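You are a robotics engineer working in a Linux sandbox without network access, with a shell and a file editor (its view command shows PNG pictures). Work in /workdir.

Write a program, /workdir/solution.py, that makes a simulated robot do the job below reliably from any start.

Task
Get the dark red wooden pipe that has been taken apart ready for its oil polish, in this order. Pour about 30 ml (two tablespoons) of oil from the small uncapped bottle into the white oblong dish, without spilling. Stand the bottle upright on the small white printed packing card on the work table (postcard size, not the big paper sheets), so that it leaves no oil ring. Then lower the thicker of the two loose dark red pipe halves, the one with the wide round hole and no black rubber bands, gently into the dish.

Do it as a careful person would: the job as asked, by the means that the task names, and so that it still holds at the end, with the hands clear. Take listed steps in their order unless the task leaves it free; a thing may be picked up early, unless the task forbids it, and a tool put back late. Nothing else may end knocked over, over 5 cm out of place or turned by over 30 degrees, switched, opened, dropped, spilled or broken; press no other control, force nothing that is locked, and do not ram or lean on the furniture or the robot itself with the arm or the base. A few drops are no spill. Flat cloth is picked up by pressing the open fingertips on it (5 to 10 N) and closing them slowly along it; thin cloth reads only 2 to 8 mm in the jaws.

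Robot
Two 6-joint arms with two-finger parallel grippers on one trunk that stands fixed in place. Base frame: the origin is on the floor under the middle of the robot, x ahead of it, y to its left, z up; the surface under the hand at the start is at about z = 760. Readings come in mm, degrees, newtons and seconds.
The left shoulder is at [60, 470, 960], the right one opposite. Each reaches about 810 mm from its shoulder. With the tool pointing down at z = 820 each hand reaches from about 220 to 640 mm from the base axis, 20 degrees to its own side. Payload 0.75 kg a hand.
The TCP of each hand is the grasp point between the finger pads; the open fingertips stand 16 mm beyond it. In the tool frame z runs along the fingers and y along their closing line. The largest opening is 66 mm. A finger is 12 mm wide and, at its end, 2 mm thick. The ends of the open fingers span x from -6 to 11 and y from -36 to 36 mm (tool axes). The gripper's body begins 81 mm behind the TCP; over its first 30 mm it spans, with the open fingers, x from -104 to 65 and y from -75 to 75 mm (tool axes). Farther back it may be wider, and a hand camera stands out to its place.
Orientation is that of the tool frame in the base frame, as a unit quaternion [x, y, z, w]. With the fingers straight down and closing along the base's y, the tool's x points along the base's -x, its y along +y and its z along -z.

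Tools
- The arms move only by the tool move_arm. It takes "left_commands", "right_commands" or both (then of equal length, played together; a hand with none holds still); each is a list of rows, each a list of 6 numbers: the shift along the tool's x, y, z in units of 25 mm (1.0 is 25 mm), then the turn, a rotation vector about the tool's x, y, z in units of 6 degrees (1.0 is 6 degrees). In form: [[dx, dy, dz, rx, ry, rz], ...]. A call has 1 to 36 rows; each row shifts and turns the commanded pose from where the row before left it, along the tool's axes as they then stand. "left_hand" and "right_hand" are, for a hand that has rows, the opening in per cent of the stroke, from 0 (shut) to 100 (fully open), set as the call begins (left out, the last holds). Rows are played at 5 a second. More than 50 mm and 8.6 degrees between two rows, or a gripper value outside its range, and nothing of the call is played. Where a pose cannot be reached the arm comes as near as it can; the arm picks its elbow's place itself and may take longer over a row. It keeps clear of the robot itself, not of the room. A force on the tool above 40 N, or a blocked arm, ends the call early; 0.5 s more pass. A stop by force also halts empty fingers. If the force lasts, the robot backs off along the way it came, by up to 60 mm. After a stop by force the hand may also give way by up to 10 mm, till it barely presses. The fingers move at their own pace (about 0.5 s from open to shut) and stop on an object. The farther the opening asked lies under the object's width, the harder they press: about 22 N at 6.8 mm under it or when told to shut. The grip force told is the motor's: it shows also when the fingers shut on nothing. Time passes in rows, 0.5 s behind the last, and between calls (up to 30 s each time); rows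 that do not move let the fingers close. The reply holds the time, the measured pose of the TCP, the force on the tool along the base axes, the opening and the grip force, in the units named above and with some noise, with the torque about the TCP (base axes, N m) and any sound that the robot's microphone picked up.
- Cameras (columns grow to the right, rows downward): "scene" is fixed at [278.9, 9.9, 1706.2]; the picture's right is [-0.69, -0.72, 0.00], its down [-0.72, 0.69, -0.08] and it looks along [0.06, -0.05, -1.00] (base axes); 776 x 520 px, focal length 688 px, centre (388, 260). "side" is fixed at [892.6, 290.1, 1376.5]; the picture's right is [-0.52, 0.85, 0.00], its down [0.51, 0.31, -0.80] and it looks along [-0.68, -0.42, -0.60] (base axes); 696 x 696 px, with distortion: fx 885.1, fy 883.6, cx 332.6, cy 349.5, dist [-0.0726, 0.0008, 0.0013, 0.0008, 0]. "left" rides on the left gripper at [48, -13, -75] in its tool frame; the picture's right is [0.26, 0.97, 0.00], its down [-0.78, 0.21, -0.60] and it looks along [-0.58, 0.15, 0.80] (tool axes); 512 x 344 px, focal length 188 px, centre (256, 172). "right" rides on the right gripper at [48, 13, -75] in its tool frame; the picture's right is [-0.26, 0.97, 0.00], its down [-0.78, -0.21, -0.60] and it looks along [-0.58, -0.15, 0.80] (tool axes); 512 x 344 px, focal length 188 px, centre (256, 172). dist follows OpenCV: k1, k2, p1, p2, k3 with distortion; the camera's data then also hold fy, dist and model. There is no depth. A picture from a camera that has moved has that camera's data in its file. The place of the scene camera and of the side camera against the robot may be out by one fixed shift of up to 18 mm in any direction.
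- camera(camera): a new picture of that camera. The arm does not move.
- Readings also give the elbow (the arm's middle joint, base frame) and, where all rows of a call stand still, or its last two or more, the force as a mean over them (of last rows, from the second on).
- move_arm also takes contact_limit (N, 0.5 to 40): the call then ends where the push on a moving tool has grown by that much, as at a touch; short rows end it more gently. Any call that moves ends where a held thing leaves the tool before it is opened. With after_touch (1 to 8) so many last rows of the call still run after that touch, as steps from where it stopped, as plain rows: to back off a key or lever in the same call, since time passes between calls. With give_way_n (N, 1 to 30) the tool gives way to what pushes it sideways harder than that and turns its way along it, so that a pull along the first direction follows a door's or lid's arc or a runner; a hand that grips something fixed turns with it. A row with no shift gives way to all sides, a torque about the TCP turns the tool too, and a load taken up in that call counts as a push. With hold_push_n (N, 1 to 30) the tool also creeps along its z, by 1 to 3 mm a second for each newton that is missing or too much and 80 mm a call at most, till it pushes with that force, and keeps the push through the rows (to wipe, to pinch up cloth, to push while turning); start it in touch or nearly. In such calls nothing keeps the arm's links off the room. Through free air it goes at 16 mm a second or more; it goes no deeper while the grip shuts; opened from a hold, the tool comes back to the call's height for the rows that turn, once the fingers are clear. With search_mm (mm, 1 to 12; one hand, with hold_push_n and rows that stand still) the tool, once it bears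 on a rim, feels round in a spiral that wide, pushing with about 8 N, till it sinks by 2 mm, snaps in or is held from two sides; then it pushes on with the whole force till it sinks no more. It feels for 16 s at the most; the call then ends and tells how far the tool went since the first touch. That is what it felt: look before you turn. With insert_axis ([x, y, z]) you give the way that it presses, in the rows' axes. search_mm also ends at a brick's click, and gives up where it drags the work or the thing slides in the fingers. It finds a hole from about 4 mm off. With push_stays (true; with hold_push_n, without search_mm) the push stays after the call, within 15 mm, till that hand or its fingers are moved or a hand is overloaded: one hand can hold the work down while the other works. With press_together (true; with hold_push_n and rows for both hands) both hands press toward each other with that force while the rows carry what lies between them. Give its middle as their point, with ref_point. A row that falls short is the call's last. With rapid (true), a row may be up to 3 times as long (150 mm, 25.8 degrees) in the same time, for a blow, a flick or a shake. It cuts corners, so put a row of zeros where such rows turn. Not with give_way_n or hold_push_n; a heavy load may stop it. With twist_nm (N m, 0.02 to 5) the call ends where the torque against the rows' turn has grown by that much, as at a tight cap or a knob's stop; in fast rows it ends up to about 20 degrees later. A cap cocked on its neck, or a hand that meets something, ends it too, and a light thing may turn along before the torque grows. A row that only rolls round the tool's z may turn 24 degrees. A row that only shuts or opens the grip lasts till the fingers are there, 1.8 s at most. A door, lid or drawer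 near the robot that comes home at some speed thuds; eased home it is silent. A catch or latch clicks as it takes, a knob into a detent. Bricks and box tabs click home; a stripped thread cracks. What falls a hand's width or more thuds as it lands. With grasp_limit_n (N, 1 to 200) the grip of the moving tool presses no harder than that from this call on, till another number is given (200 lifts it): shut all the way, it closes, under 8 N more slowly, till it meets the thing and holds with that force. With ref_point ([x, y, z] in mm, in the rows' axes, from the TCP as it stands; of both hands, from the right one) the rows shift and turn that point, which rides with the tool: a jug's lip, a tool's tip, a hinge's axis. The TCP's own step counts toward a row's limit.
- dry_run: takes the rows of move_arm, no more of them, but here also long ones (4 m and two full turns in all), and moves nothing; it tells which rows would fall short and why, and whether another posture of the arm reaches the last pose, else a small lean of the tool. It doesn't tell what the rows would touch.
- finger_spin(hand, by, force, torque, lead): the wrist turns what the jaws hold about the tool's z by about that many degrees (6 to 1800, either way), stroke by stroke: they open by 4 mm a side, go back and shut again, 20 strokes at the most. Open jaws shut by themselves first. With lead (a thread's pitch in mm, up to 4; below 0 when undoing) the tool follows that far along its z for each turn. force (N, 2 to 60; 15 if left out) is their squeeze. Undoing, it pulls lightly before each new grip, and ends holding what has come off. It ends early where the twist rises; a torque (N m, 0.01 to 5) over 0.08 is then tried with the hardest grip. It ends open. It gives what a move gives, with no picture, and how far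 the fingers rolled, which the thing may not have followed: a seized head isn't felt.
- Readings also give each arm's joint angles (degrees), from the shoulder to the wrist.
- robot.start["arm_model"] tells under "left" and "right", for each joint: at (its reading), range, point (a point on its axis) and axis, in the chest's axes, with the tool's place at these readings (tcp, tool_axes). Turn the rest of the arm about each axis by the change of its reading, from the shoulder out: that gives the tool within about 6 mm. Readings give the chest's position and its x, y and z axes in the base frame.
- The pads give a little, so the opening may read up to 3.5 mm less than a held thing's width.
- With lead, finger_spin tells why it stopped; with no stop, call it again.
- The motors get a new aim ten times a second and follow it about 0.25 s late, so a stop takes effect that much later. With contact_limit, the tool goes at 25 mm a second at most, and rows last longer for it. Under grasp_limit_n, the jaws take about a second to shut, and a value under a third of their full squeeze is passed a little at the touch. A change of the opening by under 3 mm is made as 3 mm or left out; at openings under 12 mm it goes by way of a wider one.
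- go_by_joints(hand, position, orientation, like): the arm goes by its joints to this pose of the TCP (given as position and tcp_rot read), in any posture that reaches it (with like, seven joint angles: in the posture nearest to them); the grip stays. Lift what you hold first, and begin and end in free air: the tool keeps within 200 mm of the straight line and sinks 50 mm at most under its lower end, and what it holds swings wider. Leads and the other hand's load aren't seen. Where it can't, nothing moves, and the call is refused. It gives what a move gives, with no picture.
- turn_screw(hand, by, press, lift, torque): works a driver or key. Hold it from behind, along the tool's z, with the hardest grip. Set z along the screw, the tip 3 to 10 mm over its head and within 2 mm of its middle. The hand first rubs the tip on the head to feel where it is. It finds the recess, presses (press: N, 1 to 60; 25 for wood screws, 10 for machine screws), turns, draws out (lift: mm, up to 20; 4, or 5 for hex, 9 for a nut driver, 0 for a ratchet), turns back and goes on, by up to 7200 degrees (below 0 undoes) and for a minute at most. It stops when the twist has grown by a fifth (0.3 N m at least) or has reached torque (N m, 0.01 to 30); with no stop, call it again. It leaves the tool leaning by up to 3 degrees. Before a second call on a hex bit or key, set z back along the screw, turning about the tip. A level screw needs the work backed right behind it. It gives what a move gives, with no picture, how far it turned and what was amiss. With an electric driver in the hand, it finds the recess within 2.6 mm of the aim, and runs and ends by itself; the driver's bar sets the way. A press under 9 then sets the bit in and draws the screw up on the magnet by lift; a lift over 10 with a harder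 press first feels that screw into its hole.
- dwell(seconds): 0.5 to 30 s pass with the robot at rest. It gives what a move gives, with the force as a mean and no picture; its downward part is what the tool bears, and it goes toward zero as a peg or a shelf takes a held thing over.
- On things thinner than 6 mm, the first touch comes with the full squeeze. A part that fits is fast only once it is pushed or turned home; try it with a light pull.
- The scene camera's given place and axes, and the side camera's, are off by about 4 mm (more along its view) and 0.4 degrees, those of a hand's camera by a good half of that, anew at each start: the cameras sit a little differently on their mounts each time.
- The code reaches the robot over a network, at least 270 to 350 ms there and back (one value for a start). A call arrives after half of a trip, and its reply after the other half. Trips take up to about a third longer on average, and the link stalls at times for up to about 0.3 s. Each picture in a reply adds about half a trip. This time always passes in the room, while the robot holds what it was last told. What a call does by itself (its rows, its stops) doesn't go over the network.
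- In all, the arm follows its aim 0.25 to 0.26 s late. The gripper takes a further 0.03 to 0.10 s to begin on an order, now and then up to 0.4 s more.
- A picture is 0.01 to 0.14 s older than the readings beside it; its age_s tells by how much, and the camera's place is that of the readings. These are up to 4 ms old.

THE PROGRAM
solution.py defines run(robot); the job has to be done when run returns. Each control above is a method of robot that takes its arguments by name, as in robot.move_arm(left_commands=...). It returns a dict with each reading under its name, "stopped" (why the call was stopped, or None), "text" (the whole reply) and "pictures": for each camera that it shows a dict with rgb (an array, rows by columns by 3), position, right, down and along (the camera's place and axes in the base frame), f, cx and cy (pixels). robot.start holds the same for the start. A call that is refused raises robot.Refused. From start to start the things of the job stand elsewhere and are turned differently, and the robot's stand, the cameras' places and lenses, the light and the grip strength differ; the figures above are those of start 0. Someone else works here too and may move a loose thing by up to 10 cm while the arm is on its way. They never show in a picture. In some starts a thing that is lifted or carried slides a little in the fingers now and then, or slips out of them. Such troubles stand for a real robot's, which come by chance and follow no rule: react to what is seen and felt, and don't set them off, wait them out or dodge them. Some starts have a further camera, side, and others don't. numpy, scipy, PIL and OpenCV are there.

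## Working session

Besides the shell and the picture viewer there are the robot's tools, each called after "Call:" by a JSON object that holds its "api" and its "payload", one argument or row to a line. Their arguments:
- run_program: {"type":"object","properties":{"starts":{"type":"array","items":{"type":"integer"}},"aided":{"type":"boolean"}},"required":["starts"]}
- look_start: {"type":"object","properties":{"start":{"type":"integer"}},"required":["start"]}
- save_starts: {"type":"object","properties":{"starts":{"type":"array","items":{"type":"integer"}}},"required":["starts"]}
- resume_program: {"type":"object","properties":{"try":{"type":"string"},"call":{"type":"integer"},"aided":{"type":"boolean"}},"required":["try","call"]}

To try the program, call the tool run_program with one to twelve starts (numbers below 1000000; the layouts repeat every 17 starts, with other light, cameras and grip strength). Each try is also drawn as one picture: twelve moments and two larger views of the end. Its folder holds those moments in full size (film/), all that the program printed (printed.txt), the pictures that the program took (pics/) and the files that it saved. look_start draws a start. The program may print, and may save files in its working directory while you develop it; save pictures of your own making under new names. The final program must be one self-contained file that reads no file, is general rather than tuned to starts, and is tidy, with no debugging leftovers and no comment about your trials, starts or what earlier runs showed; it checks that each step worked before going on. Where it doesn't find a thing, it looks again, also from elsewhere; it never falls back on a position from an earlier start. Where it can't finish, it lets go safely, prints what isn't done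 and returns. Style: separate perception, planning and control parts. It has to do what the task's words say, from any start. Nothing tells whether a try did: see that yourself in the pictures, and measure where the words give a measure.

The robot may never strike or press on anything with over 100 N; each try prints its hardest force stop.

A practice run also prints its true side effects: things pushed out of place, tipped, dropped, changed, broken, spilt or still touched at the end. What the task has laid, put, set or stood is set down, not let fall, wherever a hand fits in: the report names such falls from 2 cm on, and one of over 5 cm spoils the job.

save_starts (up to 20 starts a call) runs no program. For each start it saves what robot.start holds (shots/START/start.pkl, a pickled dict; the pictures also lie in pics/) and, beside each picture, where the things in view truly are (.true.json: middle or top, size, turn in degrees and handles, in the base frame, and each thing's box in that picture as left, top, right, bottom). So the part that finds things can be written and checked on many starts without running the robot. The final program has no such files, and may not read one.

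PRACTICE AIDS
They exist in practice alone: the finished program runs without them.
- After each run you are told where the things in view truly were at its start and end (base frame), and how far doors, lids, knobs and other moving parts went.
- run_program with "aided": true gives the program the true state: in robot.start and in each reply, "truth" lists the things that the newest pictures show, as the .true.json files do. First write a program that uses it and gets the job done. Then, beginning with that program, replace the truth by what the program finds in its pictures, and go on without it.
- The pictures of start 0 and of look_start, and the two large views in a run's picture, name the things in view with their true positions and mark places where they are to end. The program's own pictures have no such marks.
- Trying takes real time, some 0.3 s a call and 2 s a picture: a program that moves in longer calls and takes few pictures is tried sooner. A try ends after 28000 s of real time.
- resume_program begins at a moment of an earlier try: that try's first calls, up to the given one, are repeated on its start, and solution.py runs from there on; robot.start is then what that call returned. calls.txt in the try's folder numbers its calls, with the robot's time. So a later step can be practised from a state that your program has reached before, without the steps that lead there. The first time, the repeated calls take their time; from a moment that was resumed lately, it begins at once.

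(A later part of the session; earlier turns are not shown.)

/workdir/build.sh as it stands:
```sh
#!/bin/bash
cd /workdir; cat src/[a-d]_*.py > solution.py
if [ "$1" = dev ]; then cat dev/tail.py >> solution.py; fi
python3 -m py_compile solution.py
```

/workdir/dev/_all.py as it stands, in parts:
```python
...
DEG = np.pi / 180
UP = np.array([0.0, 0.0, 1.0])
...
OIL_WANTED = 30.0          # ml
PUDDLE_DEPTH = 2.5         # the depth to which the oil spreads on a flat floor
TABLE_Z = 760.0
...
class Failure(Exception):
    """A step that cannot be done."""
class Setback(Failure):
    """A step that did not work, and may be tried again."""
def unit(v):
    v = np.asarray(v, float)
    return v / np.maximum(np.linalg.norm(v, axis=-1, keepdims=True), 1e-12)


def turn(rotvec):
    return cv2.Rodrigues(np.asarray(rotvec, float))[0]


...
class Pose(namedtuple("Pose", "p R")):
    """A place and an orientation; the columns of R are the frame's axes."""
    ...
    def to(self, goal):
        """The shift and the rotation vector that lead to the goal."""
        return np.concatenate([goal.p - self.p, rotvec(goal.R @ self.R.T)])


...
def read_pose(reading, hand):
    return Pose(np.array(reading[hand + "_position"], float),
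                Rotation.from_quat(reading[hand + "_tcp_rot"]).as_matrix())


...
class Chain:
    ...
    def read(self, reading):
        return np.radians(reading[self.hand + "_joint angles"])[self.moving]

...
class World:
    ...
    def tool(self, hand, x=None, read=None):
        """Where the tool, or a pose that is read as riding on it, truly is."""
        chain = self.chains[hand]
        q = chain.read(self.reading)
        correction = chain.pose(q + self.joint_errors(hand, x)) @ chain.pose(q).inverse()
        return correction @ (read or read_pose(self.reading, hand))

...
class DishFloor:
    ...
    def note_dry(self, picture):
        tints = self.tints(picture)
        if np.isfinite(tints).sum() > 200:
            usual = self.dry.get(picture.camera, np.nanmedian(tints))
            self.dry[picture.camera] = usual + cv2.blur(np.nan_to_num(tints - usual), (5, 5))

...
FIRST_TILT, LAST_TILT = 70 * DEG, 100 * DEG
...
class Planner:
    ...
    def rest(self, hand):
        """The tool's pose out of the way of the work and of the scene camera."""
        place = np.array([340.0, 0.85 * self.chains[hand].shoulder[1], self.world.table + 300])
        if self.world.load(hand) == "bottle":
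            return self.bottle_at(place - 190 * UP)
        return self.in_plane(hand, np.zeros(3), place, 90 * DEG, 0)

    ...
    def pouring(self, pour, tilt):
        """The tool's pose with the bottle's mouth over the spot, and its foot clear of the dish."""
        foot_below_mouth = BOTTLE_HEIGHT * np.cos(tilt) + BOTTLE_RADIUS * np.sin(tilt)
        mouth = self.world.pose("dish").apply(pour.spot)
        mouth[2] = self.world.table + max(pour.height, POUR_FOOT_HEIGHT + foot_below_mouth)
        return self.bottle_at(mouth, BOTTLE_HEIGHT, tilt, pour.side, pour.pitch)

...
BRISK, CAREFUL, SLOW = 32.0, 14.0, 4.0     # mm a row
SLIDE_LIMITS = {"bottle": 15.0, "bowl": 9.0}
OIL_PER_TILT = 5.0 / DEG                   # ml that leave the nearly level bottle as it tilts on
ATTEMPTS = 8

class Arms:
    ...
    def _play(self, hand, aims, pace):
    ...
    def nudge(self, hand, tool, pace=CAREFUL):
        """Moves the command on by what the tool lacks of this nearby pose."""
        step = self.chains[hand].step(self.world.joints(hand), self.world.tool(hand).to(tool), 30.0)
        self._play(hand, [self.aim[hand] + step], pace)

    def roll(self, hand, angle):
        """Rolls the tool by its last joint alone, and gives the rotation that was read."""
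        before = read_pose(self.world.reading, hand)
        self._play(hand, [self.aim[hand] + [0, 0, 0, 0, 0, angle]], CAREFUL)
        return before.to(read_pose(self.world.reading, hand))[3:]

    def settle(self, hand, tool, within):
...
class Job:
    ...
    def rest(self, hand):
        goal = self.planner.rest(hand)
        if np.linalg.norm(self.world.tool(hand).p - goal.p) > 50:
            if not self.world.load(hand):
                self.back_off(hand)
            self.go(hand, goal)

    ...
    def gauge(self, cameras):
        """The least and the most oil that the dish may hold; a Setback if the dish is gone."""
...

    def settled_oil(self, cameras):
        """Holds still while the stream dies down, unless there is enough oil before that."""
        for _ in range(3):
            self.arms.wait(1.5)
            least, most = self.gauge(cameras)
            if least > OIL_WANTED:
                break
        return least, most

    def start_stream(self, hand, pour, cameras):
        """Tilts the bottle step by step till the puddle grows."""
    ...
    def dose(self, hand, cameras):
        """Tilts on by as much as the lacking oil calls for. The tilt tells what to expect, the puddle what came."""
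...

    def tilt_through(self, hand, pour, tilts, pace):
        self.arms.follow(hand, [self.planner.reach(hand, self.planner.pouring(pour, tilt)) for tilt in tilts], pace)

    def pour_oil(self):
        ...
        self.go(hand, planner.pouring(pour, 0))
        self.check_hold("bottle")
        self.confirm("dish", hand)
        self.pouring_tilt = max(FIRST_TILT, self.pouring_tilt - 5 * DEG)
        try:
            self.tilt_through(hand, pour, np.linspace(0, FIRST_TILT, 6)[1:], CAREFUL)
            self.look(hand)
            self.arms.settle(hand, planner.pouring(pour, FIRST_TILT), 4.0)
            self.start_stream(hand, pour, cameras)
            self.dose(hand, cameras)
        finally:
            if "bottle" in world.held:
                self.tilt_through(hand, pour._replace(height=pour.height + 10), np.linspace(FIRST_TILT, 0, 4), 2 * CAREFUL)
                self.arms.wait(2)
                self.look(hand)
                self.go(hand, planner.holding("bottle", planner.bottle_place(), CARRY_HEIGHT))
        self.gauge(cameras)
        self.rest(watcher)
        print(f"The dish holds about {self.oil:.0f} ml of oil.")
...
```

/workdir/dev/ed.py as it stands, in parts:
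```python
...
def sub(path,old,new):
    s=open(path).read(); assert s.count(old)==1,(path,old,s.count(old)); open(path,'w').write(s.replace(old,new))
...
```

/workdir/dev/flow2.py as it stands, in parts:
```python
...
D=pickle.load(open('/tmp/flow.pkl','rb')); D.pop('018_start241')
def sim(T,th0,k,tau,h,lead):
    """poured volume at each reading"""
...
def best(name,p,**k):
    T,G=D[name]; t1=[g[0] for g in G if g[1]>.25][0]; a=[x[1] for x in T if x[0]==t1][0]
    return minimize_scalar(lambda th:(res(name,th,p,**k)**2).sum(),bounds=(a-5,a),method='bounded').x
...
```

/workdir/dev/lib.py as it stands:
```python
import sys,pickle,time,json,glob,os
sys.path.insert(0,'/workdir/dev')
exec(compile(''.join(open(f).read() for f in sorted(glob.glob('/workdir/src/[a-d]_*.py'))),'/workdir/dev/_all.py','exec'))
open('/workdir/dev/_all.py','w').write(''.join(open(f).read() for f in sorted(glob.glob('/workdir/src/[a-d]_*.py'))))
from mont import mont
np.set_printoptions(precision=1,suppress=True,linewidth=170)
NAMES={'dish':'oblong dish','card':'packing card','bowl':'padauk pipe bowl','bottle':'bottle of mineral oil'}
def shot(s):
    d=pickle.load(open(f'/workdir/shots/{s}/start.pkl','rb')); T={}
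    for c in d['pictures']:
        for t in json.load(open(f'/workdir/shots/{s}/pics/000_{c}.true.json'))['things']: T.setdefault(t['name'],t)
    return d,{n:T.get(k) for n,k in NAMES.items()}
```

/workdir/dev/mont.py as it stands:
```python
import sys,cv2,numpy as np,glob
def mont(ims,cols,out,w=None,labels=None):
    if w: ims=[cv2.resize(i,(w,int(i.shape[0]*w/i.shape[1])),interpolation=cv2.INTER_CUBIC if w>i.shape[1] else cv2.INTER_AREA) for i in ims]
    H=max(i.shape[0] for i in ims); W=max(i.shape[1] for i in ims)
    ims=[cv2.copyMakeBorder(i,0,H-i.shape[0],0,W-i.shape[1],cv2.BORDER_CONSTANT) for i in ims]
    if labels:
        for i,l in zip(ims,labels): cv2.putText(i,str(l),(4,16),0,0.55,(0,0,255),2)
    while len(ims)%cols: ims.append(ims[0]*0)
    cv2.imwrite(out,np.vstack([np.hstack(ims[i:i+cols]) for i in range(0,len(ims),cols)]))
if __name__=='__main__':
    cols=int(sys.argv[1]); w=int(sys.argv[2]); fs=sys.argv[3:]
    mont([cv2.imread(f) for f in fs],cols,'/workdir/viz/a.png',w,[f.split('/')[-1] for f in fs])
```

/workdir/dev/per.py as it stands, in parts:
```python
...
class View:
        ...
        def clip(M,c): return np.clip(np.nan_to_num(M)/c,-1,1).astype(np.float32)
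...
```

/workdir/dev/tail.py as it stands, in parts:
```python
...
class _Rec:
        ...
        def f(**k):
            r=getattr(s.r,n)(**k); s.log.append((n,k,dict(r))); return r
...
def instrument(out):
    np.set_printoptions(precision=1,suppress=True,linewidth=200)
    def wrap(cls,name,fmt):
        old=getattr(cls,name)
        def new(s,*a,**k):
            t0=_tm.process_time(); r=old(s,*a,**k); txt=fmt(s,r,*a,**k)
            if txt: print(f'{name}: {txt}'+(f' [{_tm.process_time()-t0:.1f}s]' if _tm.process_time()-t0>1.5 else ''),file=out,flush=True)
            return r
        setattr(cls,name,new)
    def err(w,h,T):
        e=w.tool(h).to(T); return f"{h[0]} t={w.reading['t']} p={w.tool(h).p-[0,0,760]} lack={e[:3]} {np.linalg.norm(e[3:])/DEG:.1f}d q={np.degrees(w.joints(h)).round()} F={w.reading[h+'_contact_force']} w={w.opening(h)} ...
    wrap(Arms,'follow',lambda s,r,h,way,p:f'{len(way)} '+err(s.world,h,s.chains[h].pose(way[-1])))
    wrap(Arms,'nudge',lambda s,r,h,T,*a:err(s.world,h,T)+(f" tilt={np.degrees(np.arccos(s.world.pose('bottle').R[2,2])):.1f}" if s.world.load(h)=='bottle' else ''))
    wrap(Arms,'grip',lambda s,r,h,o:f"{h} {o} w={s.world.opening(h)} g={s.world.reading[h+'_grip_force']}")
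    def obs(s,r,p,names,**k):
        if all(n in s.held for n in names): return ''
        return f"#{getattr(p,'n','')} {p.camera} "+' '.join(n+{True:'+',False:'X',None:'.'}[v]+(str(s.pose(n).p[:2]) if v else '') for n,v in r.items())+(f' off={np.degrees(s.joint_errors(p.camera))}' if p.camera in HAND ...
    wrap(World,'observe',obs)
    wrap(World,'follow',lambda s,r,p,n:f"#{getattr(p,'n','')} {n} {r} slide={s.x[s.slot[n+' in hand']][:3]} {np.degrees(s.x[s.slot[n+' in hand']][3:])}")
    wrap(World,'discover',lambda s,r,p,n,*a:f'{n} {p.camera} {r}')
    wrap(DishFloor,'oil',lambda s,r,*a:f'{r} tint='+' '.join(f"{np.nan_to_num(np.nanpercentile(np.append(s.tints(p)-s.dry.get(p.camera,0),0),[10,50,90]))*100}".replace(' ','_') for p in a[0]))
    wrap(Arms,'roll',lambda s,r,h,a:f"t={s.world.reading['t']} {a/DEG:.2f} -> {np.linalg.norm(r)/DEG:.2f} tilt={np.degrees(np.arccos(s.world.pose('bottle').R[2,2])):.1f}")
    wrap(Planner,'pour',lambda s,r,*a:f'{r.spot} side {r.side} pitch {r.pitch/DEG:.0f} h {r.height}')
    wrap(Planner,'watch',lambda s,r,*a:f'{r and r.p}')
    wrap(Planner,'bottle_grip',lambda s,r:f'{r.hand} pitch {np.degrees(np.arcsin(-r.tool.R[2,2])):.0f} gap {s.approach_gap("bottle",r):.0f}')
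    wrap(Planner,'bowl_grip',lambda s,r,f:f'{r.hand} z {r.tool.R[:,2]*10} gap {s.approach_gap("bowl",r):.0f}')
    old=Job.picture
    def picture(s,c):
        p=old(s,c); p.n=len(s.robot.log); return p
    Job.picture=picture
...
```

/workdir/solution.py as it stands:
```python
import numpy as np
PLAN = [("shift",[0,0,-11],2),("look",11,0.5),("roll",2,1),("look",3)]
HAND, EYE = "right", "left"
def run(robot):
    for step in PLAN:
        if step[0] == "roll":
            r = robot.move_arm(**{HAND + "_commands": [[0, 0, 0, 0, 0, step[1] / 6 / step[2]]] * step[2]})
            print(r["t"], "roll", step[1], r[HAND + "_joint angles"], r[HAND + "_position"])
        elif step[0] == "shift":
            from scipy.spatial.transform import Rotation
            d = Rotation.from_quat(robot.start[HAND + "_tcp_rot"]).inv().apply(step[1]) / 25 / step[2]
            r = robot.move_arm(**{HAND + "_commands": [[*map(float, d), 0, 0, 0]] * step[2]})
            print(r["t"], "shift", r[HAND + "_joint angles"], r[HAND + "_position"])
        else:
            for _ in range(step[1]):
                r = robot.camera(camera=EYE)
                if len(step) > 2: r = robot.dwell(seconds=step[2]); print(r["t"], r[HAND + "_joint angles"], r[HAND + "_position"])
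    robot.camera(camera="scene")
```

```bash
cd /workdir/dev; cat ed.py; cat > e40.py <<'E'
from ed import *
sub(A,'''PUDDLE_DEPTH = 2.5 ''','''OIL_PER_TILT = 4.8 / DEG   # ml that rise above the lip of the nearly level bottle as it tilts on
PUDDLE_DEPTH = 2.5 ''')
s=open(B).read()
s+='''

class Stream:
    """How much oil has left the bottle, reckoned from its tilts for each tilt at which the flow may have set in.

    The puddle tells which of these is true, above all while it is small: later it backs up against things.
    """

    ONSETS = np.arange(60, 110, 0.05) * DEG
    LAG = 4.0              # seconds that the oil above the lip takes to run out
    SMALL_PUDDLE = 15.0

    def __init__(self, world, puddle):
        self.world, self.first_puddle = world, puddle
        self.tilt, self.time = 0.0, world.reading["t"]
        self.poured, self.misfit = np.zeros((2, len(self.ONSETS)))

    def _pending(self):
        return np.maximum(0, OIL_PER_TILT * (self.tilt - self.ONSETS) - self.poured)

    def _flow(self, seconds):
        self.poured += self._pending() * (1 - np.exp(-seconds / self.LAG))

    def update(self, least, most):
        """Takes in the tilt that the bottle has had for the last second, and the puddle's size."""
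        self._flow(max(0, self.world.reading["t"] - self.time - 1))
        self.tilt, self.time = np.arccos(self.world.pose("bottle").R[2, 2]), self.world.reading["t"]
        self._flow(1)
        puddle = self.first_puddle + self.poured
        unsure = np.clip(puddle - self.SMALL_PUDDLE, 0, self.poured)
        miss = np.maximum(0, np.maximum(least - puddle - 0.3 * unsure, puddle - 0.6 * unsure - most))
        self.misfit += 3 * np.log1p(miss ** 2)

    def amounts(self):
        """The ml that have run out, and those that stand above the lip."""
        return np.average([self.poured, self._pending()], 1, np.exp(self.misfit.min() - self.misfit))
'''
open(B,'w').write(s)
sub(D,'''OIL_PER_TILT = 5.0 / DEG                   # ml that leave the nearly level bottle as it tilts on
''','''STEADY_STREAM = 10.0                       # ml to keep above the lip while pouring
AFTERFLOW = 0.4                            # the share of these that runs out while the bottle is righted
''')
sub(D,'''        """Rolls the tool by its last joint alone, and gives the rotation that was read."""
        before = read_pose(self.world.reading, hand)
        self._play(hand, [self.aim[hand] + [0, 0, 0, 0, 0, angle]], CAREFUL)
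        return before.to(read_pose(self.world.reading, hand))[3:]
''','''        """Rolls the tool by its last joint alone."""
        self._play(hand, [self.aim[hand] + [0, 0, 0, 0, 0, angle]], CAREFUL)
''')
s=open(D).read()
a=s.index('    def settled_oil'); b=s.index('    def tilt_through')
s=s[:a]+'''    def dose(self, hand, pour, cameras):
        """Tilts on step by step so that the stream never dies down, as a trickle may creep along the bottle."""
        puddle, _ = self.gauge(cameras)
        if not self.tipped:
            for camera in cameras:
                self.floor.note_dry(self.pictures[camera])
            self.tipped, puddle = True, 0.0
        stream, before, poured, pending = Stream(self.world, puddle), self.oil, 0.0, 0.0
        while self.oil < OIL_WANTED - 1:
            wanted = min(STEADY_STREAM, OIL_WANTED + 3 - before - poured)
            step = np.clip((wanted - pending) / OIL_PER_TILT, 0, 2 * DEG)
            self.pouring_tilt += step
            if self.pouring_tilt > LAST_TILT:
                raise Failure(f"the bottle gave only about {self.oil:.0f} ml")
            if poured < 0.5:
                self.arms.nudge(hand, self.planner.pouring(pour, self.pouring_tilt))
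            else:
                hinge = unit(np.cross(UP, self.world.pose("bottle").R[:, 2]))
                self.arms.roll(hand, step / (hinge @ self.world.tool(hand).R[:, 2]))
            stream.update(*self.gauge(cameras))
            poured, pending = stream.amounts()
            self.oil = before + poured + AFTERFLOW * pending

'''+s[b:]
open(D,'w').write(s)
sub(D,'''            self.start_stream(hand, pour, cameras)
            self.dose(hand, cameras)
''','''            self.dose(hand, pour, cameras)
''')
sub(D,'''        self.gauge(cameras)
        self.rest(watcher)
''','''        _, most = self.gauge(cameras)
        if most < 0.73 * OIL_WANTED:
            self.oil = most
            raise Setback("there is too little oil in the dish")
        self.rest(watcher)
''')
t=open('tail.py').read()
t=t.replace('''{a/DEG:.2f} -> {np.linalg.norm(r)/DEG:.2f} tilt''','''{a/DEG:.2f} -> 0 tilt''')
t=t.replace('''    wrap(Planner,'pour',''','''    wrap(Stream,'amounts',lambda s,r:f'{r}')
    wrap(Planner,'pour',''')
open('tail.py','w').write(t)
E
python3 e40.py; cd ..; ./build.sh dev; cat > dev/flow3.py <<'E'
from lib import *
from flow2 import D,sim,best
class W:
    def pose(s,n): return Pose(np.zeros(3),turn([np.radians(s.a),0,0]))
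p=(4.8,4.0,0,1.0)
for n,(T,G) in D.items():
    w=W(); w.reading={'t':T[0][0]}; s=Stream(w,0); V=sim(T,best(n,p),*p); g={t:(a,b) for t,a,b in G[:-1]}; o=[]
    for t,a,m in T[1:]:
        w.a=a; w.reading={'t':t}
        s.update(*g.get(t,(0,50)))
        if t in g: o.append('%.1f+%.1f(%.1f)'%(*s.amounts(),V[t]))
    print(n[-3:],' '.join(o[:6]),'...',o[-1])
E
cd dev; python3 flow3.py
```

```text
A,B,C,D=['/workdir/src/'+f for f in ('a_base.py','b_perception.py','c_planning.py','d_control.py')]
def sub(path,old,new):
    s=open(path).read(); assert s.count(old)==1,(path,old,s.count(old)); open(path,'w').write(s.replace(old,new))
def between(path,a,b,new):
    s=open(path).read(); assert s.count(a)==1,(a,s.count(a)); i=s.index(a); j=s.index(b,i+1) if b else len(s); open(path,'w').write(s[:i]+new+s[j:])
207 0.0+0.0(0.0) 0.0+0.0(0.0) 2.4+7.9(1.9) 7.3+3.8(6.3) 9.2+1.9(8.4) 9.9+0.8(9.3) ... 30.4+0.8(29.8)
208 0.0+0.0(0.0) 0.0+0.0(0.0) 1.7+5.9(2.1) 6.7+2.9(6.1) 8.0+1.2(7.8) 8.6+0.5(8.5) ... 34.9+0.8(34.9)
210 0.0+0.0(0.0) 0.0+0.0(0.0) 0.2+0.6(1.2) 5.2+8.2(4.8) 11.2+5.0(11.3) 14.1+2.0(13.7) ... 33.9+0.5(33.2)
212 0.0+0.0(0.0) 0.0+0.0(0.0) 2.6+8.5(2.7) 9.0+4.1(8.0) 11.5+2.1(10.5) 12.3+0.9(11.6) ... 29.8+0.8(29.1)
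213 0.0+0.0(0.0) 0.0+0.0(0.0) 0.9+3.2(1.5) 5.1+2.3(4.7) 6.1+0.9(6.0) 6.3+0.4(6.5) ... 32.7+0.1(32.7)
214 0.0+0.0(0.0) 0.0+0.0(0.0) 0.0+0.1(1.2) 3.8+7.2(4.7) 9.3+3.6(9.7) 12.2+2.2(12.1) ... 33.3+0.2(32.5)
215 0.0+0.0(0.0) 0.0+0.0(0.6) 2.9+8.0(3.8) 9.3+4.3(9.7) 12.3+1.5(11.7) 13.3+0.6(12.6) ... 34.4+0.3(33.7)
216 0.0+0.0(0.0) 0.0+0.0(0.0) 0.2+0.6(1.3) 6.3+11.0(6.0) 12.6+4.9(12.7) 15.7+2.1(15.5) ... 32.4+1.6(32.4)
217 0.0+0.0(0.0) 0.0+0.0(0.0) 0.0+0.1(0.7) 3.9+8.2(3.7) 9.2+2.9(8.4) 10.8+1.1(10.2) ... 33.1+0.7(32.6)
218 0.0+0.0(0.0) 0.0+0.0(0.0) 0.0+0.1(0.9) 3.9+8.9(4.5) 9.5+4.0(10.1) 12.2+1.9(12.6) ... 32.5+0.0(32.2)
219 0.0+0.0(0.0) 0.0+0.0(0.0) 0.2+0.6(1.2) 6.4+10.4(5.6) 12.4+3.9(11.8) 14.6+1.5(14.2) ... 29.6+1.4(29.4)
220 0.0+0.0(0.0) 0.0+0.0(0.0) 2.6+7.8(2.3) 7.3+3.2(6.8) 9.0+1.4(8.6) 9.9+0.6(9.4) ... 28.4+0.2(27.8)
221 0.0+0.0(0.0) 0.0+0.0(0.0) 0.1+0.3(1.3) 4.6+9.2(5.6) 10.7+3.9(11.5) 13.6+1.6(13.9) ... 33.2+0.3(33.2)
222 0.0+0.0(0.0) 0.0+0.0(0.2) 2.0+6.5(2.7) 7.7+3.5(7.8) 10.4+1.9(10.2) 11.7+0.8(11.2) ... 31.9+0.9(31.4)
223 0.0+0.0(0.0) 0.0+0.0(0.1) 2.5+7.4(2.4) 7.7+3.5(7.2) 9.7+1.3(9.2) 10.4+0.5(10.0) ... 28.8+0.7(28.4)
226 0.0+0.0(0.0) 0.0+0.0(0.0) 0.0+0.1(0.1) 2.9+6.4(2.0) 6.6+2.9(5.9) 8.0+1.1(7.4) ... 29.6+0.4(29.3)
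228 0.0+0.0(0.0) 0.0+0.0(0.0) 0.1+0.3(0.8) 4.0+7.1(3.5) 8.6+3.6(7.9) 10.5+1.5(9.8) ... 27.9+0.3(27.1)
230 0.0+0.0(0.0) 0.0+0.0(0.0) 1.6+5.4(2.1) 7.3+3.3(6.8) 9.1+1.3(8.8) 9.5+0.5(9.5) ... 31.8+1.8(31.7)
231 0.0+0.0(0.0) 0.0+0.0(1.1) 3.8+8.4(4.8) 10.1+4.4(10.5) 13.2+1.9(13.0) 14.1+0.8(14.0) ... 32.3+0.1(32.1)
232 0.0+0.0(0.0) 0.0+0.0(0.8) 4.7+11.1(4.9) 11.8+4.8(11.7) 14.7+1.9(14.4) 15.8+0.8(15.5) ... 35.4+0.2(35.1)
234 0.0+0.0(0.0) 0.0+0.0(0.0) 2.1+7.0(2.1) 6.7+3.2(6.3) 8.4+1.3(8.1) 8.9+0.6(8.8) ... 33.3+0.2(33.2)
235 0.0+0.0(0.0) 0.0+0.0(0.2) 1.8+5.8(2.5) 7.3+3.4(7.6) 9.3+1.4(9.5) 10.4+0.6(10.3) ... 35.7+0.4(35.4)
236 0.0+0.0(0.0) 0.0+0.0(0.0) 3.6+9.7(2.6) 9.6+4.0(8.3) 11.6+2.0(10.9) 12.3+0.9(12.0) ... 28.6+1.0(28.5)
237 0.0+0.0(0.0) 0.0+0.0(0.3) 2.5+6.2(2.5) 7.1+3.0(6.5) 8.8+1.5(8.3) 9.5+0.4(8.9) ... 27.4+0.5(26.9)
238 0.0+0.0(0.0) 0.0+0.0(0.0) 1.1+3.6(1.8) 5.6+2.7(5.8) 7.5+1.1(7.4) 8.0+0.4(8.0) ... 31.4+0.6(31.3)
242 0.0+0.0(0.0) 0.0+0.0(0.3) 2.3+6.7(3.0) 7.5+3.2(7.5) 9.7+2.2(10.1) 11.3+0.9(11.1) ... 29.8+0.0(29.4)
244 0.0+0.0(0.0) 0.0+0.0(0.0) 2.2+7.6(1.9) 6.4+3.0(6.2) 8.3+1.2(7.9) 9.9+0.5(8.5) ... 28.2+0.0(26.5)
246 0.0+0.0(0.0) 0.0+0.0(0.0) 0.6+2.0(1.7) 6.0+3.3(5.7) 7.7+1.3(7.4) 8.4+0.9(8.3) ... 31.4+0.0(30.9)
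247 0.0+0.0(0.0) 0.0+0.1(0.6) 4.0+8.6(3.8) 9.4+3.5(9.1) 11.4+1.3(11.2) 12.0+0.3(11.8) ... 32.6+0.0(32.3)
248 0.0+0.0(0.0) 0.0+0.0(0.0) 1.6+5.8(2.2) 6.4+2.6(7.2) 8.9+1.2(9.1) 10.0+0.1(9.5) ... 35.5+1.1(35.1)
249 0.0+0.0(0.0) 0.0+0.0(0.1) 2.8+9.7(3.4) 9.9+4.7(10.5) 13.0+2.0(13.2) 14.4+0.8(14.3) ... 35.2+0.2(35.1)
250 0.0+0.0(0.0) 0.0+0.1(1.1) 4.5+9.6(5.2) 11.2+4.4(11.4) 13.9+1.8(13.9) 15.1+0.8(15.0) ... 32.3+0.0(32.0)
251 0.0+0.0(0.0) 0.0+0.0(0.0) 0.1+0.2(1.0) 5.7+11.7(5.6) 12.6+4.5(12.5) 15.4+1.8(15.3) ... 34.2+0.8(34.1)
254 0.0+0.0(0.0) 0.0+0.0(0.0) 0.0+0.1(0.7) 4.4+8.2(3.7) 9.1+3.4(8.4) 11.1+1.6(10.6) ... 28.9+0.4(28.6)
256 0.0+0.0(0.0) 0.0+0.0(0.0) 0.1+0.4(1.7) 6.0+9.8(6.4) 12.2+4.3(12.1) 14.7+1.9(14.7) ... 27.2+0.2(27.0)
```

```bash
cd /workdir; cat runs/018_start248/printed.txt; grep -v "^oil\|^roll" runs/018_start248/dbg.txt | cut -c1-170 | sed -n '/bowl_grip/,$p'; grep -n -i "force\|stop" runs/018_start248/calls.txt | head; grep -n "bowlX" -B3 -A2 runs/018_start247/dbg.txt | cut -c1-170
```

```text
Trying again, as the bottle slipped out of the fingers.
Trying again, as the bottle slipped out of the fingers.
The dish holds about 35 ml of oil.
Trying again, as the left arm was stopped: stopped in row 4 (left hand): the force on the tool passed its limit at 40 N (the readings are from after the stop); the commanded pose is now the measured one.
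The job is done.
bowl_grip: left z [  0.   0. -10.] gap 7 [2.4s]
follow: 1 l t=290.6 p=[308.2 103.6 141.7] lack=[ 4.8 -1.6  2.7] 0.8d q=[ 56.  22.  90.  -0.  68. -34.] F=[-7.7, 13.1, 0.8] w=66.0
observe: #174 scene bowl. dish. card+[ 469.3 -106.7] bottle+[ 465.9 -106.4] z=760.3
observe: #175 left bowl+[311.9  93. ] dish. card. bottle+[ 465.2 -106. ] off=[-0.2  0.3 -1.1 -1.1  1.9 -1.3] z=760.0
follow: 2 l t=294.9 p=[307.8 102.9  82.2] lack=[ 4.  -0.9  1.8] 0.8d q=[ 56.  27.  94.  -0.  59. -34.] F=[1.6, -3.0, 6.0] w=66.0
grip: left 47.0 w=46.9 g=0.0
observe: #178 scene bowl. dish+[452.2 116.7] card+[ 468.6 -106.4] bottle+[ 465.2 -105.9] z=760.0
observe: #179 left bowl+[311.3  93. ] dish. card. bottle. off=[-0.   0.3 -0.9 -1.2  1.7 -1.1] z=759.7
follow: 2 l t=300.6 p=[307.1 102.7  35.2] lack=[ 4.1 -0.6  3. ] 0.7d q=[ 56.  32.  96.   0.  52. -34.] F=[1.7, -3.6, 5.7] w=46.9
observe: #181 scene bowl. dish+[451.6 116.9] card+[ 468.2 -106.1] bottle+[ 464.8 -105.7] z=759.7
observe: #182 left bowl+[311.3  93. ] dish. card. bottle. off=[ 0.1  0.3 -0.9 -1.5  1.7 -1.3] z=759.7
nudge: l t=303.9 p=[310.8 103.7  23.1] lack=[ 0.5 -1.7  0.6] 0.2d q=[ 56.  34.  97.  -0.  50. -34.] F=[-2.3, 1.6, 5.7] w=46.9
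grip: left 0 w=25.5 g=24.3
follow: #185 bowl True slide=[ 0.1  0.5 -0.3] [-0.2  0.4 -0.1]
observe: #185 left dish. card. bottle. off=[-0.   0.2 -0.9 -1.4  1.7 -1.3] z=759.6
follow: 2 l t=309.8 p=[310.8 105.1  70. ] lack=[ 1.3 -0.8  3.1] 0.6d q=[ 56.  28.  95.   0.  57. -34.] F=[-0.1, 0.3, -9.7] w=25.5
follow: #187 bowl True slide=[ 0.1  0.4 -0.4] [-0.3  0.3 -0.2]
observe: #187 left dish. card. bottle. off=[-0.1  0.3 -0.9 -1.4  1.7 -1.3] z=759.6
follow: 1 l t=321.5 p=[473.6  51.3  70.4] lack=[2.3 1.2 5.8] 0.3d q=[  45.   61.   33.    0.   86. -132.] F=[-22.6, 21.7, -0.2] w=25.5
observe: #190 scene dish. card+[ 468.3 -106.3] bottle+[ 464.9 -105.8] z=759.6
follow: #191 bowl True slide=[-0.5  2.8  0.3] [-0.2  4.4 -0.5]
observe: #191 left dish. card+[ 468.7 -106.8] bottle+[ 465.3 -106.2] off=[-0.4  0.2 -1.1 -1.1  2.  -1.4] z=759.7
observe: #192 right dish. card. bottle. off=[-0.1 -0.3 -0.2  1.  -1.6 -1.5] z=759.7
follow: 1 r t=330.5 p=[350.6 -67.7 223.6] lack=[-0.2  3.4  2.5] 0.6d q=[ 54.   8. 102.   0.  36. -45.] F=[-8.2, -13.0, -1.9] w=65.5
observe: #194 right dish+[452.2 116. ] card. bottle. off=[ 0.2 -0.1 -0.1  1.2 -1.6 -2.2] z=759.5
follow: 1 r t=336.0 p=[ 338.4 -401.9  299.5] lack=[1.  0.9 1.4] 1.1d q=[ 13. -15. 106.   1.  87.  -1.] F=[11.5, 3.8, 3.4] w=65.5
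follow: #196 bowl True slide=[-1.2  2.4  0.8] [-0.1  4.4 -0.4]
observe: #196 left dish. card+[ 468.5 -106.9] bottle+[ 465.2 -106.2] off=[-0.4  0.1 -1.1 -1.2  2.1 -1.4] z=759.6
nudge: l t=339.3 p=[476.2  55.1  44.4] lack=[ 1.5 -1.3  0.9] 0.5d q=[  44.   67.   27.    2.   89. -134.] F=[-22.1, 22.0, 2.0] w=25.5
follow: #198 bowl True slide=[-1.3  2.3  0.8] [-0.2  4.4 -0.4]
observe: #198 left dish. card+[ 468.7 -107. ] bottle. off=[-0.5  0.2 -1.2 -1.1  2.1 -1.4] z=759.6
nudge: l t=342.6 p=[477.4  54.6  39.3] lack=[ 0.3 -0.9 -2.8] 0.5d q=[  44.   68.   26.    3.   89. -134.] F=[-11.8, 10.7, 4.0] w=25.5
nudge: l t=344.1 p=[478.3  52.7  32.2] lack=[-0.6  1.   2.1] 0.3d q=[  44.   69.   24.    3.   89. -134.] F=[-21.9, 21.2, 1.3] w=25.5
nudge: l t=345.5 p=[477.   53.4  29.1] lack=[0.8 0.3 0.6] 0.4d q=[  44.   69.   25.    3.   89. -134.] F=[17.5, -16.8, 7.9] w=25.5
nudge: l t=348.0 p=[478.7  53.   31.8] lack=[-1.   0.7 -5.2] 0.2d q=[  44.   69.   25.    3.   89. -134.] F=[21.7, -21.1, -3.7] w=25.5
nudge: l t=349.5 p=[477.9  53.7  29. ] lack=[-0.1  0.1  0.3] 0.3d q=[  44.   68.   27.    3.   88. -134.] F=[25.0, -24.7, -2.7] w=25.5
nudge: l t=352.2 p=[480.4  51.7  32.4] lack=[-2.6  2.1 -6. ] 0.6d q=[  44.   70.   23.    3.   89. -134.] F=[-0.9, 1.8, 7.1] w=25.5
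nudge: l t=354.4 p=[476.1  55.3  29.1] lack=[ 1.7 -1.6  0.7] 0.2d q=[  44.   67.   29.    3.   87. -134.] F=[13.3, -13.8, -2.7] w=25.5
nudge: l t=356.9 p=[479.   53.5  28.3] lack=[-1.3  0.3 -1.7] 0.3d q=[  44.   69.   25.    3.   88. -134.] F=[16.6, -15.8, 15.5] w=25.5
nudge: l t=358.2 p=[479.4  53.   28.5] lack=[-1.6  0.7 -2.7] 0.2d q=[  44.   70.   24.    3.   89. -134.] F=[-22.9, 23.1, 9.2] w=25.5
observe: #209 scene dish. card+[ 468.7 -107. ] bottle+[ 465.3 -106.4] z=759.6
follow: 1 l t=374.4 p=[446.2  56.1  76.2] lack=[ 1.4 -2.4  1.1] 0.5d q=[47. 49. 57. -0. 71. 20.] F=[18.5, -19.9, -4.3] w=25.5
observe: #212 scene dish. card+[ 468.7 -107. ] bottle+[ 465.3 -106.4] z=759.6
follow: #213 bowl True slide=[-0.3 -0.1  2.3] [ 0.2  8.1 -0.1]
observe: #213 left dish. card. bottleX off=[-0.3  0.3 -1.1 -1.2  1.9 -1.4] z=759.6
observe: #214 right dish. card. bottle. off=[ 0.  -0.2 -0.1  1.2 -1.6 -1.8] z=759.6
follow: 1 r t=382.4 p=[319.1 -31.1 230.7] lack=[1.6 1.5 4.8] 0.6d q=[59. 10. 98.  0. 38. 45.] F=[-6.4, -11.9, -1.8] w=65.5
observe: #216 right dish+[452.3 116. ] card+[ 468.7 -107. ] bottle. off=[-0.  -0.2 -0.2  0.9 -1.2 -1.4] z=759.5
follow: 1 r t=387.1 p=[ 334.7 -403.1  294.7] lack=[ 1.2 -0.2  4.9] 1.1d q=[ 13. -15. 107.   1.  87.  -1.] F=[12.1, 4.4, 4.2] w=65.5
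follow: #218 bowl True slide=[-0.3 -0.2  2.2] [ 0.2  8.2 -0.2]
observe: #218 left dish. card. bottleX off=[-0.3  0.3 -1.1 -1.2  1.8 -1.4] z=759.5
nudge: l t=391.1 p=[449.   56.5  47.8] lack=[ 0.6 -1.  -1.3] 0.5d q=[47. 48. 64. -3. 61. 21.] F=[11.4, -12.3, -4.2] w=25.5
follow: #220 bowl True slide=[-0.3 -0.2  2.2] [ 0.1  8.2 -0.2]
observe: #220 left dish. card. bottleX off=[-0.3  0.3 -1.1 -1.2  1.8 -1.4] z=759.5
nudge: l t=395.7 p=[448.4  57.3  36. ] lack=[ 1.1 -1.8  3.8] 0.4d q=[48. 49. 64. -3. 60. 22.] F=[-5.3, 5.9, 4.6] w=25.5
nudge: l t=397.2 p=[450.6  53.8  35.3] lack=[-1.1  1.7 -1.9] 0.4d q=[48. 50. 63. -3. 59. 22.] F=[-13.7, 14.1, 3.8] w=25.5
nudge: l t=398.8 p=[449.7  54.6  32.2] lack=[-0.2  0.9  0.7] 0.3d q=[48. 50. 63. -3. 59. 21.] F=[-1.6, 3.2, 3.3] w=25.5
nudge: l t=400.1 p=[449.   55.3  30.4] lack=[ 0.5  0.1 -0.7] 0.3d q=[48. 50. 64. -3. 59. 21.] F=[2.5, -3.3, 4.2] w=25.5
nudge: l t=401.4 p=[449.1  55.6  29.9] lack=[ 0.4 -0.1 -2. ] 0.1d q=[48. 50. 64. -3. 59. 22.] F=[-14.3, 16.0, 5.6] w=25.5
nudge: l t=402.6 p=[449.4  55.4  29.9] lack=[ 0.1  0.1 -2.5] 0.1d q=[48. 50. 64. -3. 59. 22.] F=[-13.7, 15.0, 8.6] w=25.5
grip: left 47.0 w=47.6 g=0.1
follow: 4 l t=408.4 p=[435.9  64.3 143.3] lack=[ 0.8 -2.3  0.7] 0.6d q=[48. 39. 62. -4. 73. 22.] F=[0.3, 0.5, -9.7] w=47.6
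follow: 1 l t=412.1 p=[337.2 400.6 298.5] lack=[ 2.8 -1.2  1. ] 0.5d q=[ 14. -14. 105.   0.  89.  -0.] F=[12.4, -4.5, 3.7] w=47.6
observe: #230 scene dish+[451.9 116.1] card+[ 468.4 -106.9] bottle+[ 465.  -106.2] bowl+[462.   48.1] z=759.5
157-observe: #138 scene bowl+[310.8  37.2] dish+[419.7  40.1] card+[ 465.3 -164.2] bottle+[ 467.  -164.6] z=761.4
158-bowl_grip: left z [  0.   0. -10.] gap 7 [4.2s]
159-follow: 1 l t=223.2 p=[311.6  47.4 144.7] lack=[-0.7 -1.2  0.7] 0.7d q=[ 59.  31.  75.  -0.  74. -31.] F=[-8.0, 13.8, -0.5] w=65.9
160:observe: #140 scene bowlX dish+[419.8  40.1] card+[ 465.3 -164.1] bottle+[ 467.  -164.6] z=761.4
161-follow: 1 l t=227.9 p=[339.8 398.4 298.5] lack=[0.2 1.1 2.9] 0.9d q=[ 14. -13. 105.   1.  89.  -1.] F=[11.5, -4.8, 3.9] w=65.9
162-observe: #142 scene dish+[419.8  40. ] card+[ 465.3 -164.2] bottle+[ 467.1 -164.6] z=761.4
--
164-observe: #144 scene dish+[419.8  40. ] card+[ 465.4 -164.2] bottle+[ 467.1 -164.6] bowl+[310.8  37.1] z=761.4
165-bowl_grip: left z [  0.   0. -10.] gap 7 [4.8s]
166-follow: 1 l t=240.9 p=[310.6  47.9 144.9] lack=[ 0.3 -1.8  0.5] 0.5d q=[ 59.  31.  75.  -0.  74. -31.] F=[-7.8, 15.2, -0.1] w=65.9
167:observe: #146 scene dish+[419.8  40. ] card+[ 465.4 -164.2] bottle+[ 467.1 -164.6] bowlX z=761.4
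168-observe: #147 left dish. card. bottle+[ 467.  -164.6] bowl+[310.6  37. ] off=[-0.5 -0.3  0.4  0.8 -0.1  2.7] z=761.4
169-follow: 2 l t=245.1 p=[310.5  46.6  84.7] lack=[ 0.2 -0.6  0.7] 0.3d q=[ 59.  35.  80.  -0.  65. -31.] F=[1.6, -2.9, 6.8] w=65.9
```

```bash
cd /workdir; python3 - <<'E'
import re,glob,numpy as np
for d in sorted(glob.glob('runs/01[678]*')):
    ph='survey'; o={}
    for l in open(d+'/dbg.txt'):
        if l.startswith('bottle_grip'): ph='bottle'
        if l.startswith('pour:'): ph='pour'
        if l.startswith('bowl_grip'): ph='bowl'
        m=re.search(r'q=\[(.*?)\] F=\[(.*?)\]',l)
        if m:
            q=np.array(m[1].split(),float); F=np.linalg.norm(np.array(m[2].split(','),float))
            a,b=o.get(ph,(999,0)); o[ph]=(min(a,q[2]),max(b,F))
    print(d[-3:],int(d[-3:])%17,' '.join(f'{k}:{a:.0f}°/{b:.0f}N' for k,(a,b) in o.items()))
E
cd dev; cp ../solution.py /tmp/sol_new.py; cp ../runs/018_start241/solution.py /tmp/sol_018.py; sed -n 1,20p lib.py
```

```text
207 3 survey:41°/21N bottle:133°/18N pour:70°/24N bowl:53°/23N
208 4 survey:67°/22N bottle:135°/16N pour:68°/24N bowl:78°/21N
210 6 survey:66°/19N bottle:135°/16N pour:68°/24N bowl:73°/17N
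212 8 survey:79°/18N bottle:127°/14N pour:51°/28N bowl:87°/17N
213 9 survey:54°/21N bottle:105°/17N pour:99°/18N bowl:22°/23N
214 10 survey:59°/22N bottle:105°/19N pour:77°/22N bowl:22°/36N
215 11 survey:76°/18N bottle:124°/16N pour:89°/19N bowl:32°/32N
216 12 survey:62°/24N bottle:136°/17N pour:66°/28N bowl:67°/21N
217 13 survey:59°/25N bottle:140°/18N pour:74°/23N bowl:28°/40N
218 14 survey:71°/21N bottle:135°/17N pour:89°/20N bowl:23°/37N
219 15 survey:71°/19N bottle:132°/16N pour:65°/26N bowl:63°/20N
220 16 survey:70°/21N bottle:133°/19N pour:64°/28N
221 0 survey:50°/26N bottle:136°/19N pour:77°/22N bowl:34°/35N
222 1 survey:61°/22N bottle:127°/17N pour:68°/26N bowl:87°/17N
223 2 survey:55°/27N bottle:117°/20N pour:62°/27N bowl:63°/22N
226 5 survey:56°/25N bottle:140°/18N pour:65°/24N bowl:68°/22N
228 7 survey:62°/24N bottle:118°/17N pour:68°/26N bowl:24°/32N
230 9 survey:56°/20N bottle:141°/17N pour:99°/17N bowl:29°/36N
231 10 survey:59°/25N bottle:120°/17N pour:77°/23N bowl:20°/33N
232 11 survey:70°/18N bottle:123°/16N pour:93°/18N bowl:34°/26N
234 13 survey:51°/31N bottle:139°/18N pour:74°/22N bowl:36°/34N
235 14 survey:64°/24N bottle:135°/18N pour:89°/21N bowl:29°/37N
236 15 survey:72°/20N bottle:131°/18N pour:66°/24N bowl:64°/23N
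237 16 survey:71°/20N bottle:133°/18N pour:65°/27N bowl:78°/21N
238 0 survey:48°/27N bottle:136°/18N pour:78°/19N bowl:37°/37N
241 3 survey:46°/30N bottle:104°/21N pour:67°/26N bowl:55°/24N
242 4 survey:66°/22N bottle:136°/16N pour:72°/23N bowl:79°/18N
244 6 survey:65°/18N bottle:135°/16N pour:72°/25N bowl:79°/17N
246 8 survey:79°/18N bottle:128°/15N pour:54°/28N bowl:89°/16N
247 9 survey:57°/19N bottle:140°/17N pour:98°/17N bowl:30°/36N
248 10 survey:58°/25N bottle:105°/18N pour:76°/23N bowl:23°/35N
249 11 survey:71°/19N bottle:124°/17N pour:93°/18N bowl:32°/36N
250 12 survey:70°/22N bottle:136°/15N pour:66°/25N bowl:83°/20N
251 13 survey:53°/28N bottle:139°/17N pour:74°/22N bowl:30°/37N
254 16 survey:69°/20N bottle:132°/17N pour:65°/26N bowl:77°/20N
256 1 survey:60°/21N bottle:127°/17N pour:69°/24N bowl:87°/18N
import sys,pickle,time,json,glob,os
sys.path.insert(0,'/workdir/dev')
exec(compile(''.join(open(f).read() for f in sorted(glob.glob('/workdir/src/[a-d]_*.py'))),'/workdir/dev/_all.py','exec'))
open('/workdir/dev/_all.py','w').write(''.join(open(f).read() for f in sorted(glob.glob('/workdir/src/[a-d]_*.py'))))
from mont import mont
np.set_printoptions(precision=1,suppress=True,linewidth=170)
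NAMES={'dish':'oblong dish','card':'packing card','bowl':'padauk pipe bowl','bottle':'bottle of mineral oil'}
def shot(s):
    d=pickle.load(open(f'/workdir/shots/{s}/start.pkl','rb')); T={}
    for c in d['pictures']:
        for t in json.load(open(f'/workdir/shots/{s}/pics/000_{c}.true.json'))['things']: T.setdefault(t['name'],t)
    return d,{n:T.get(k) for n,k in NAMES.items()}
```

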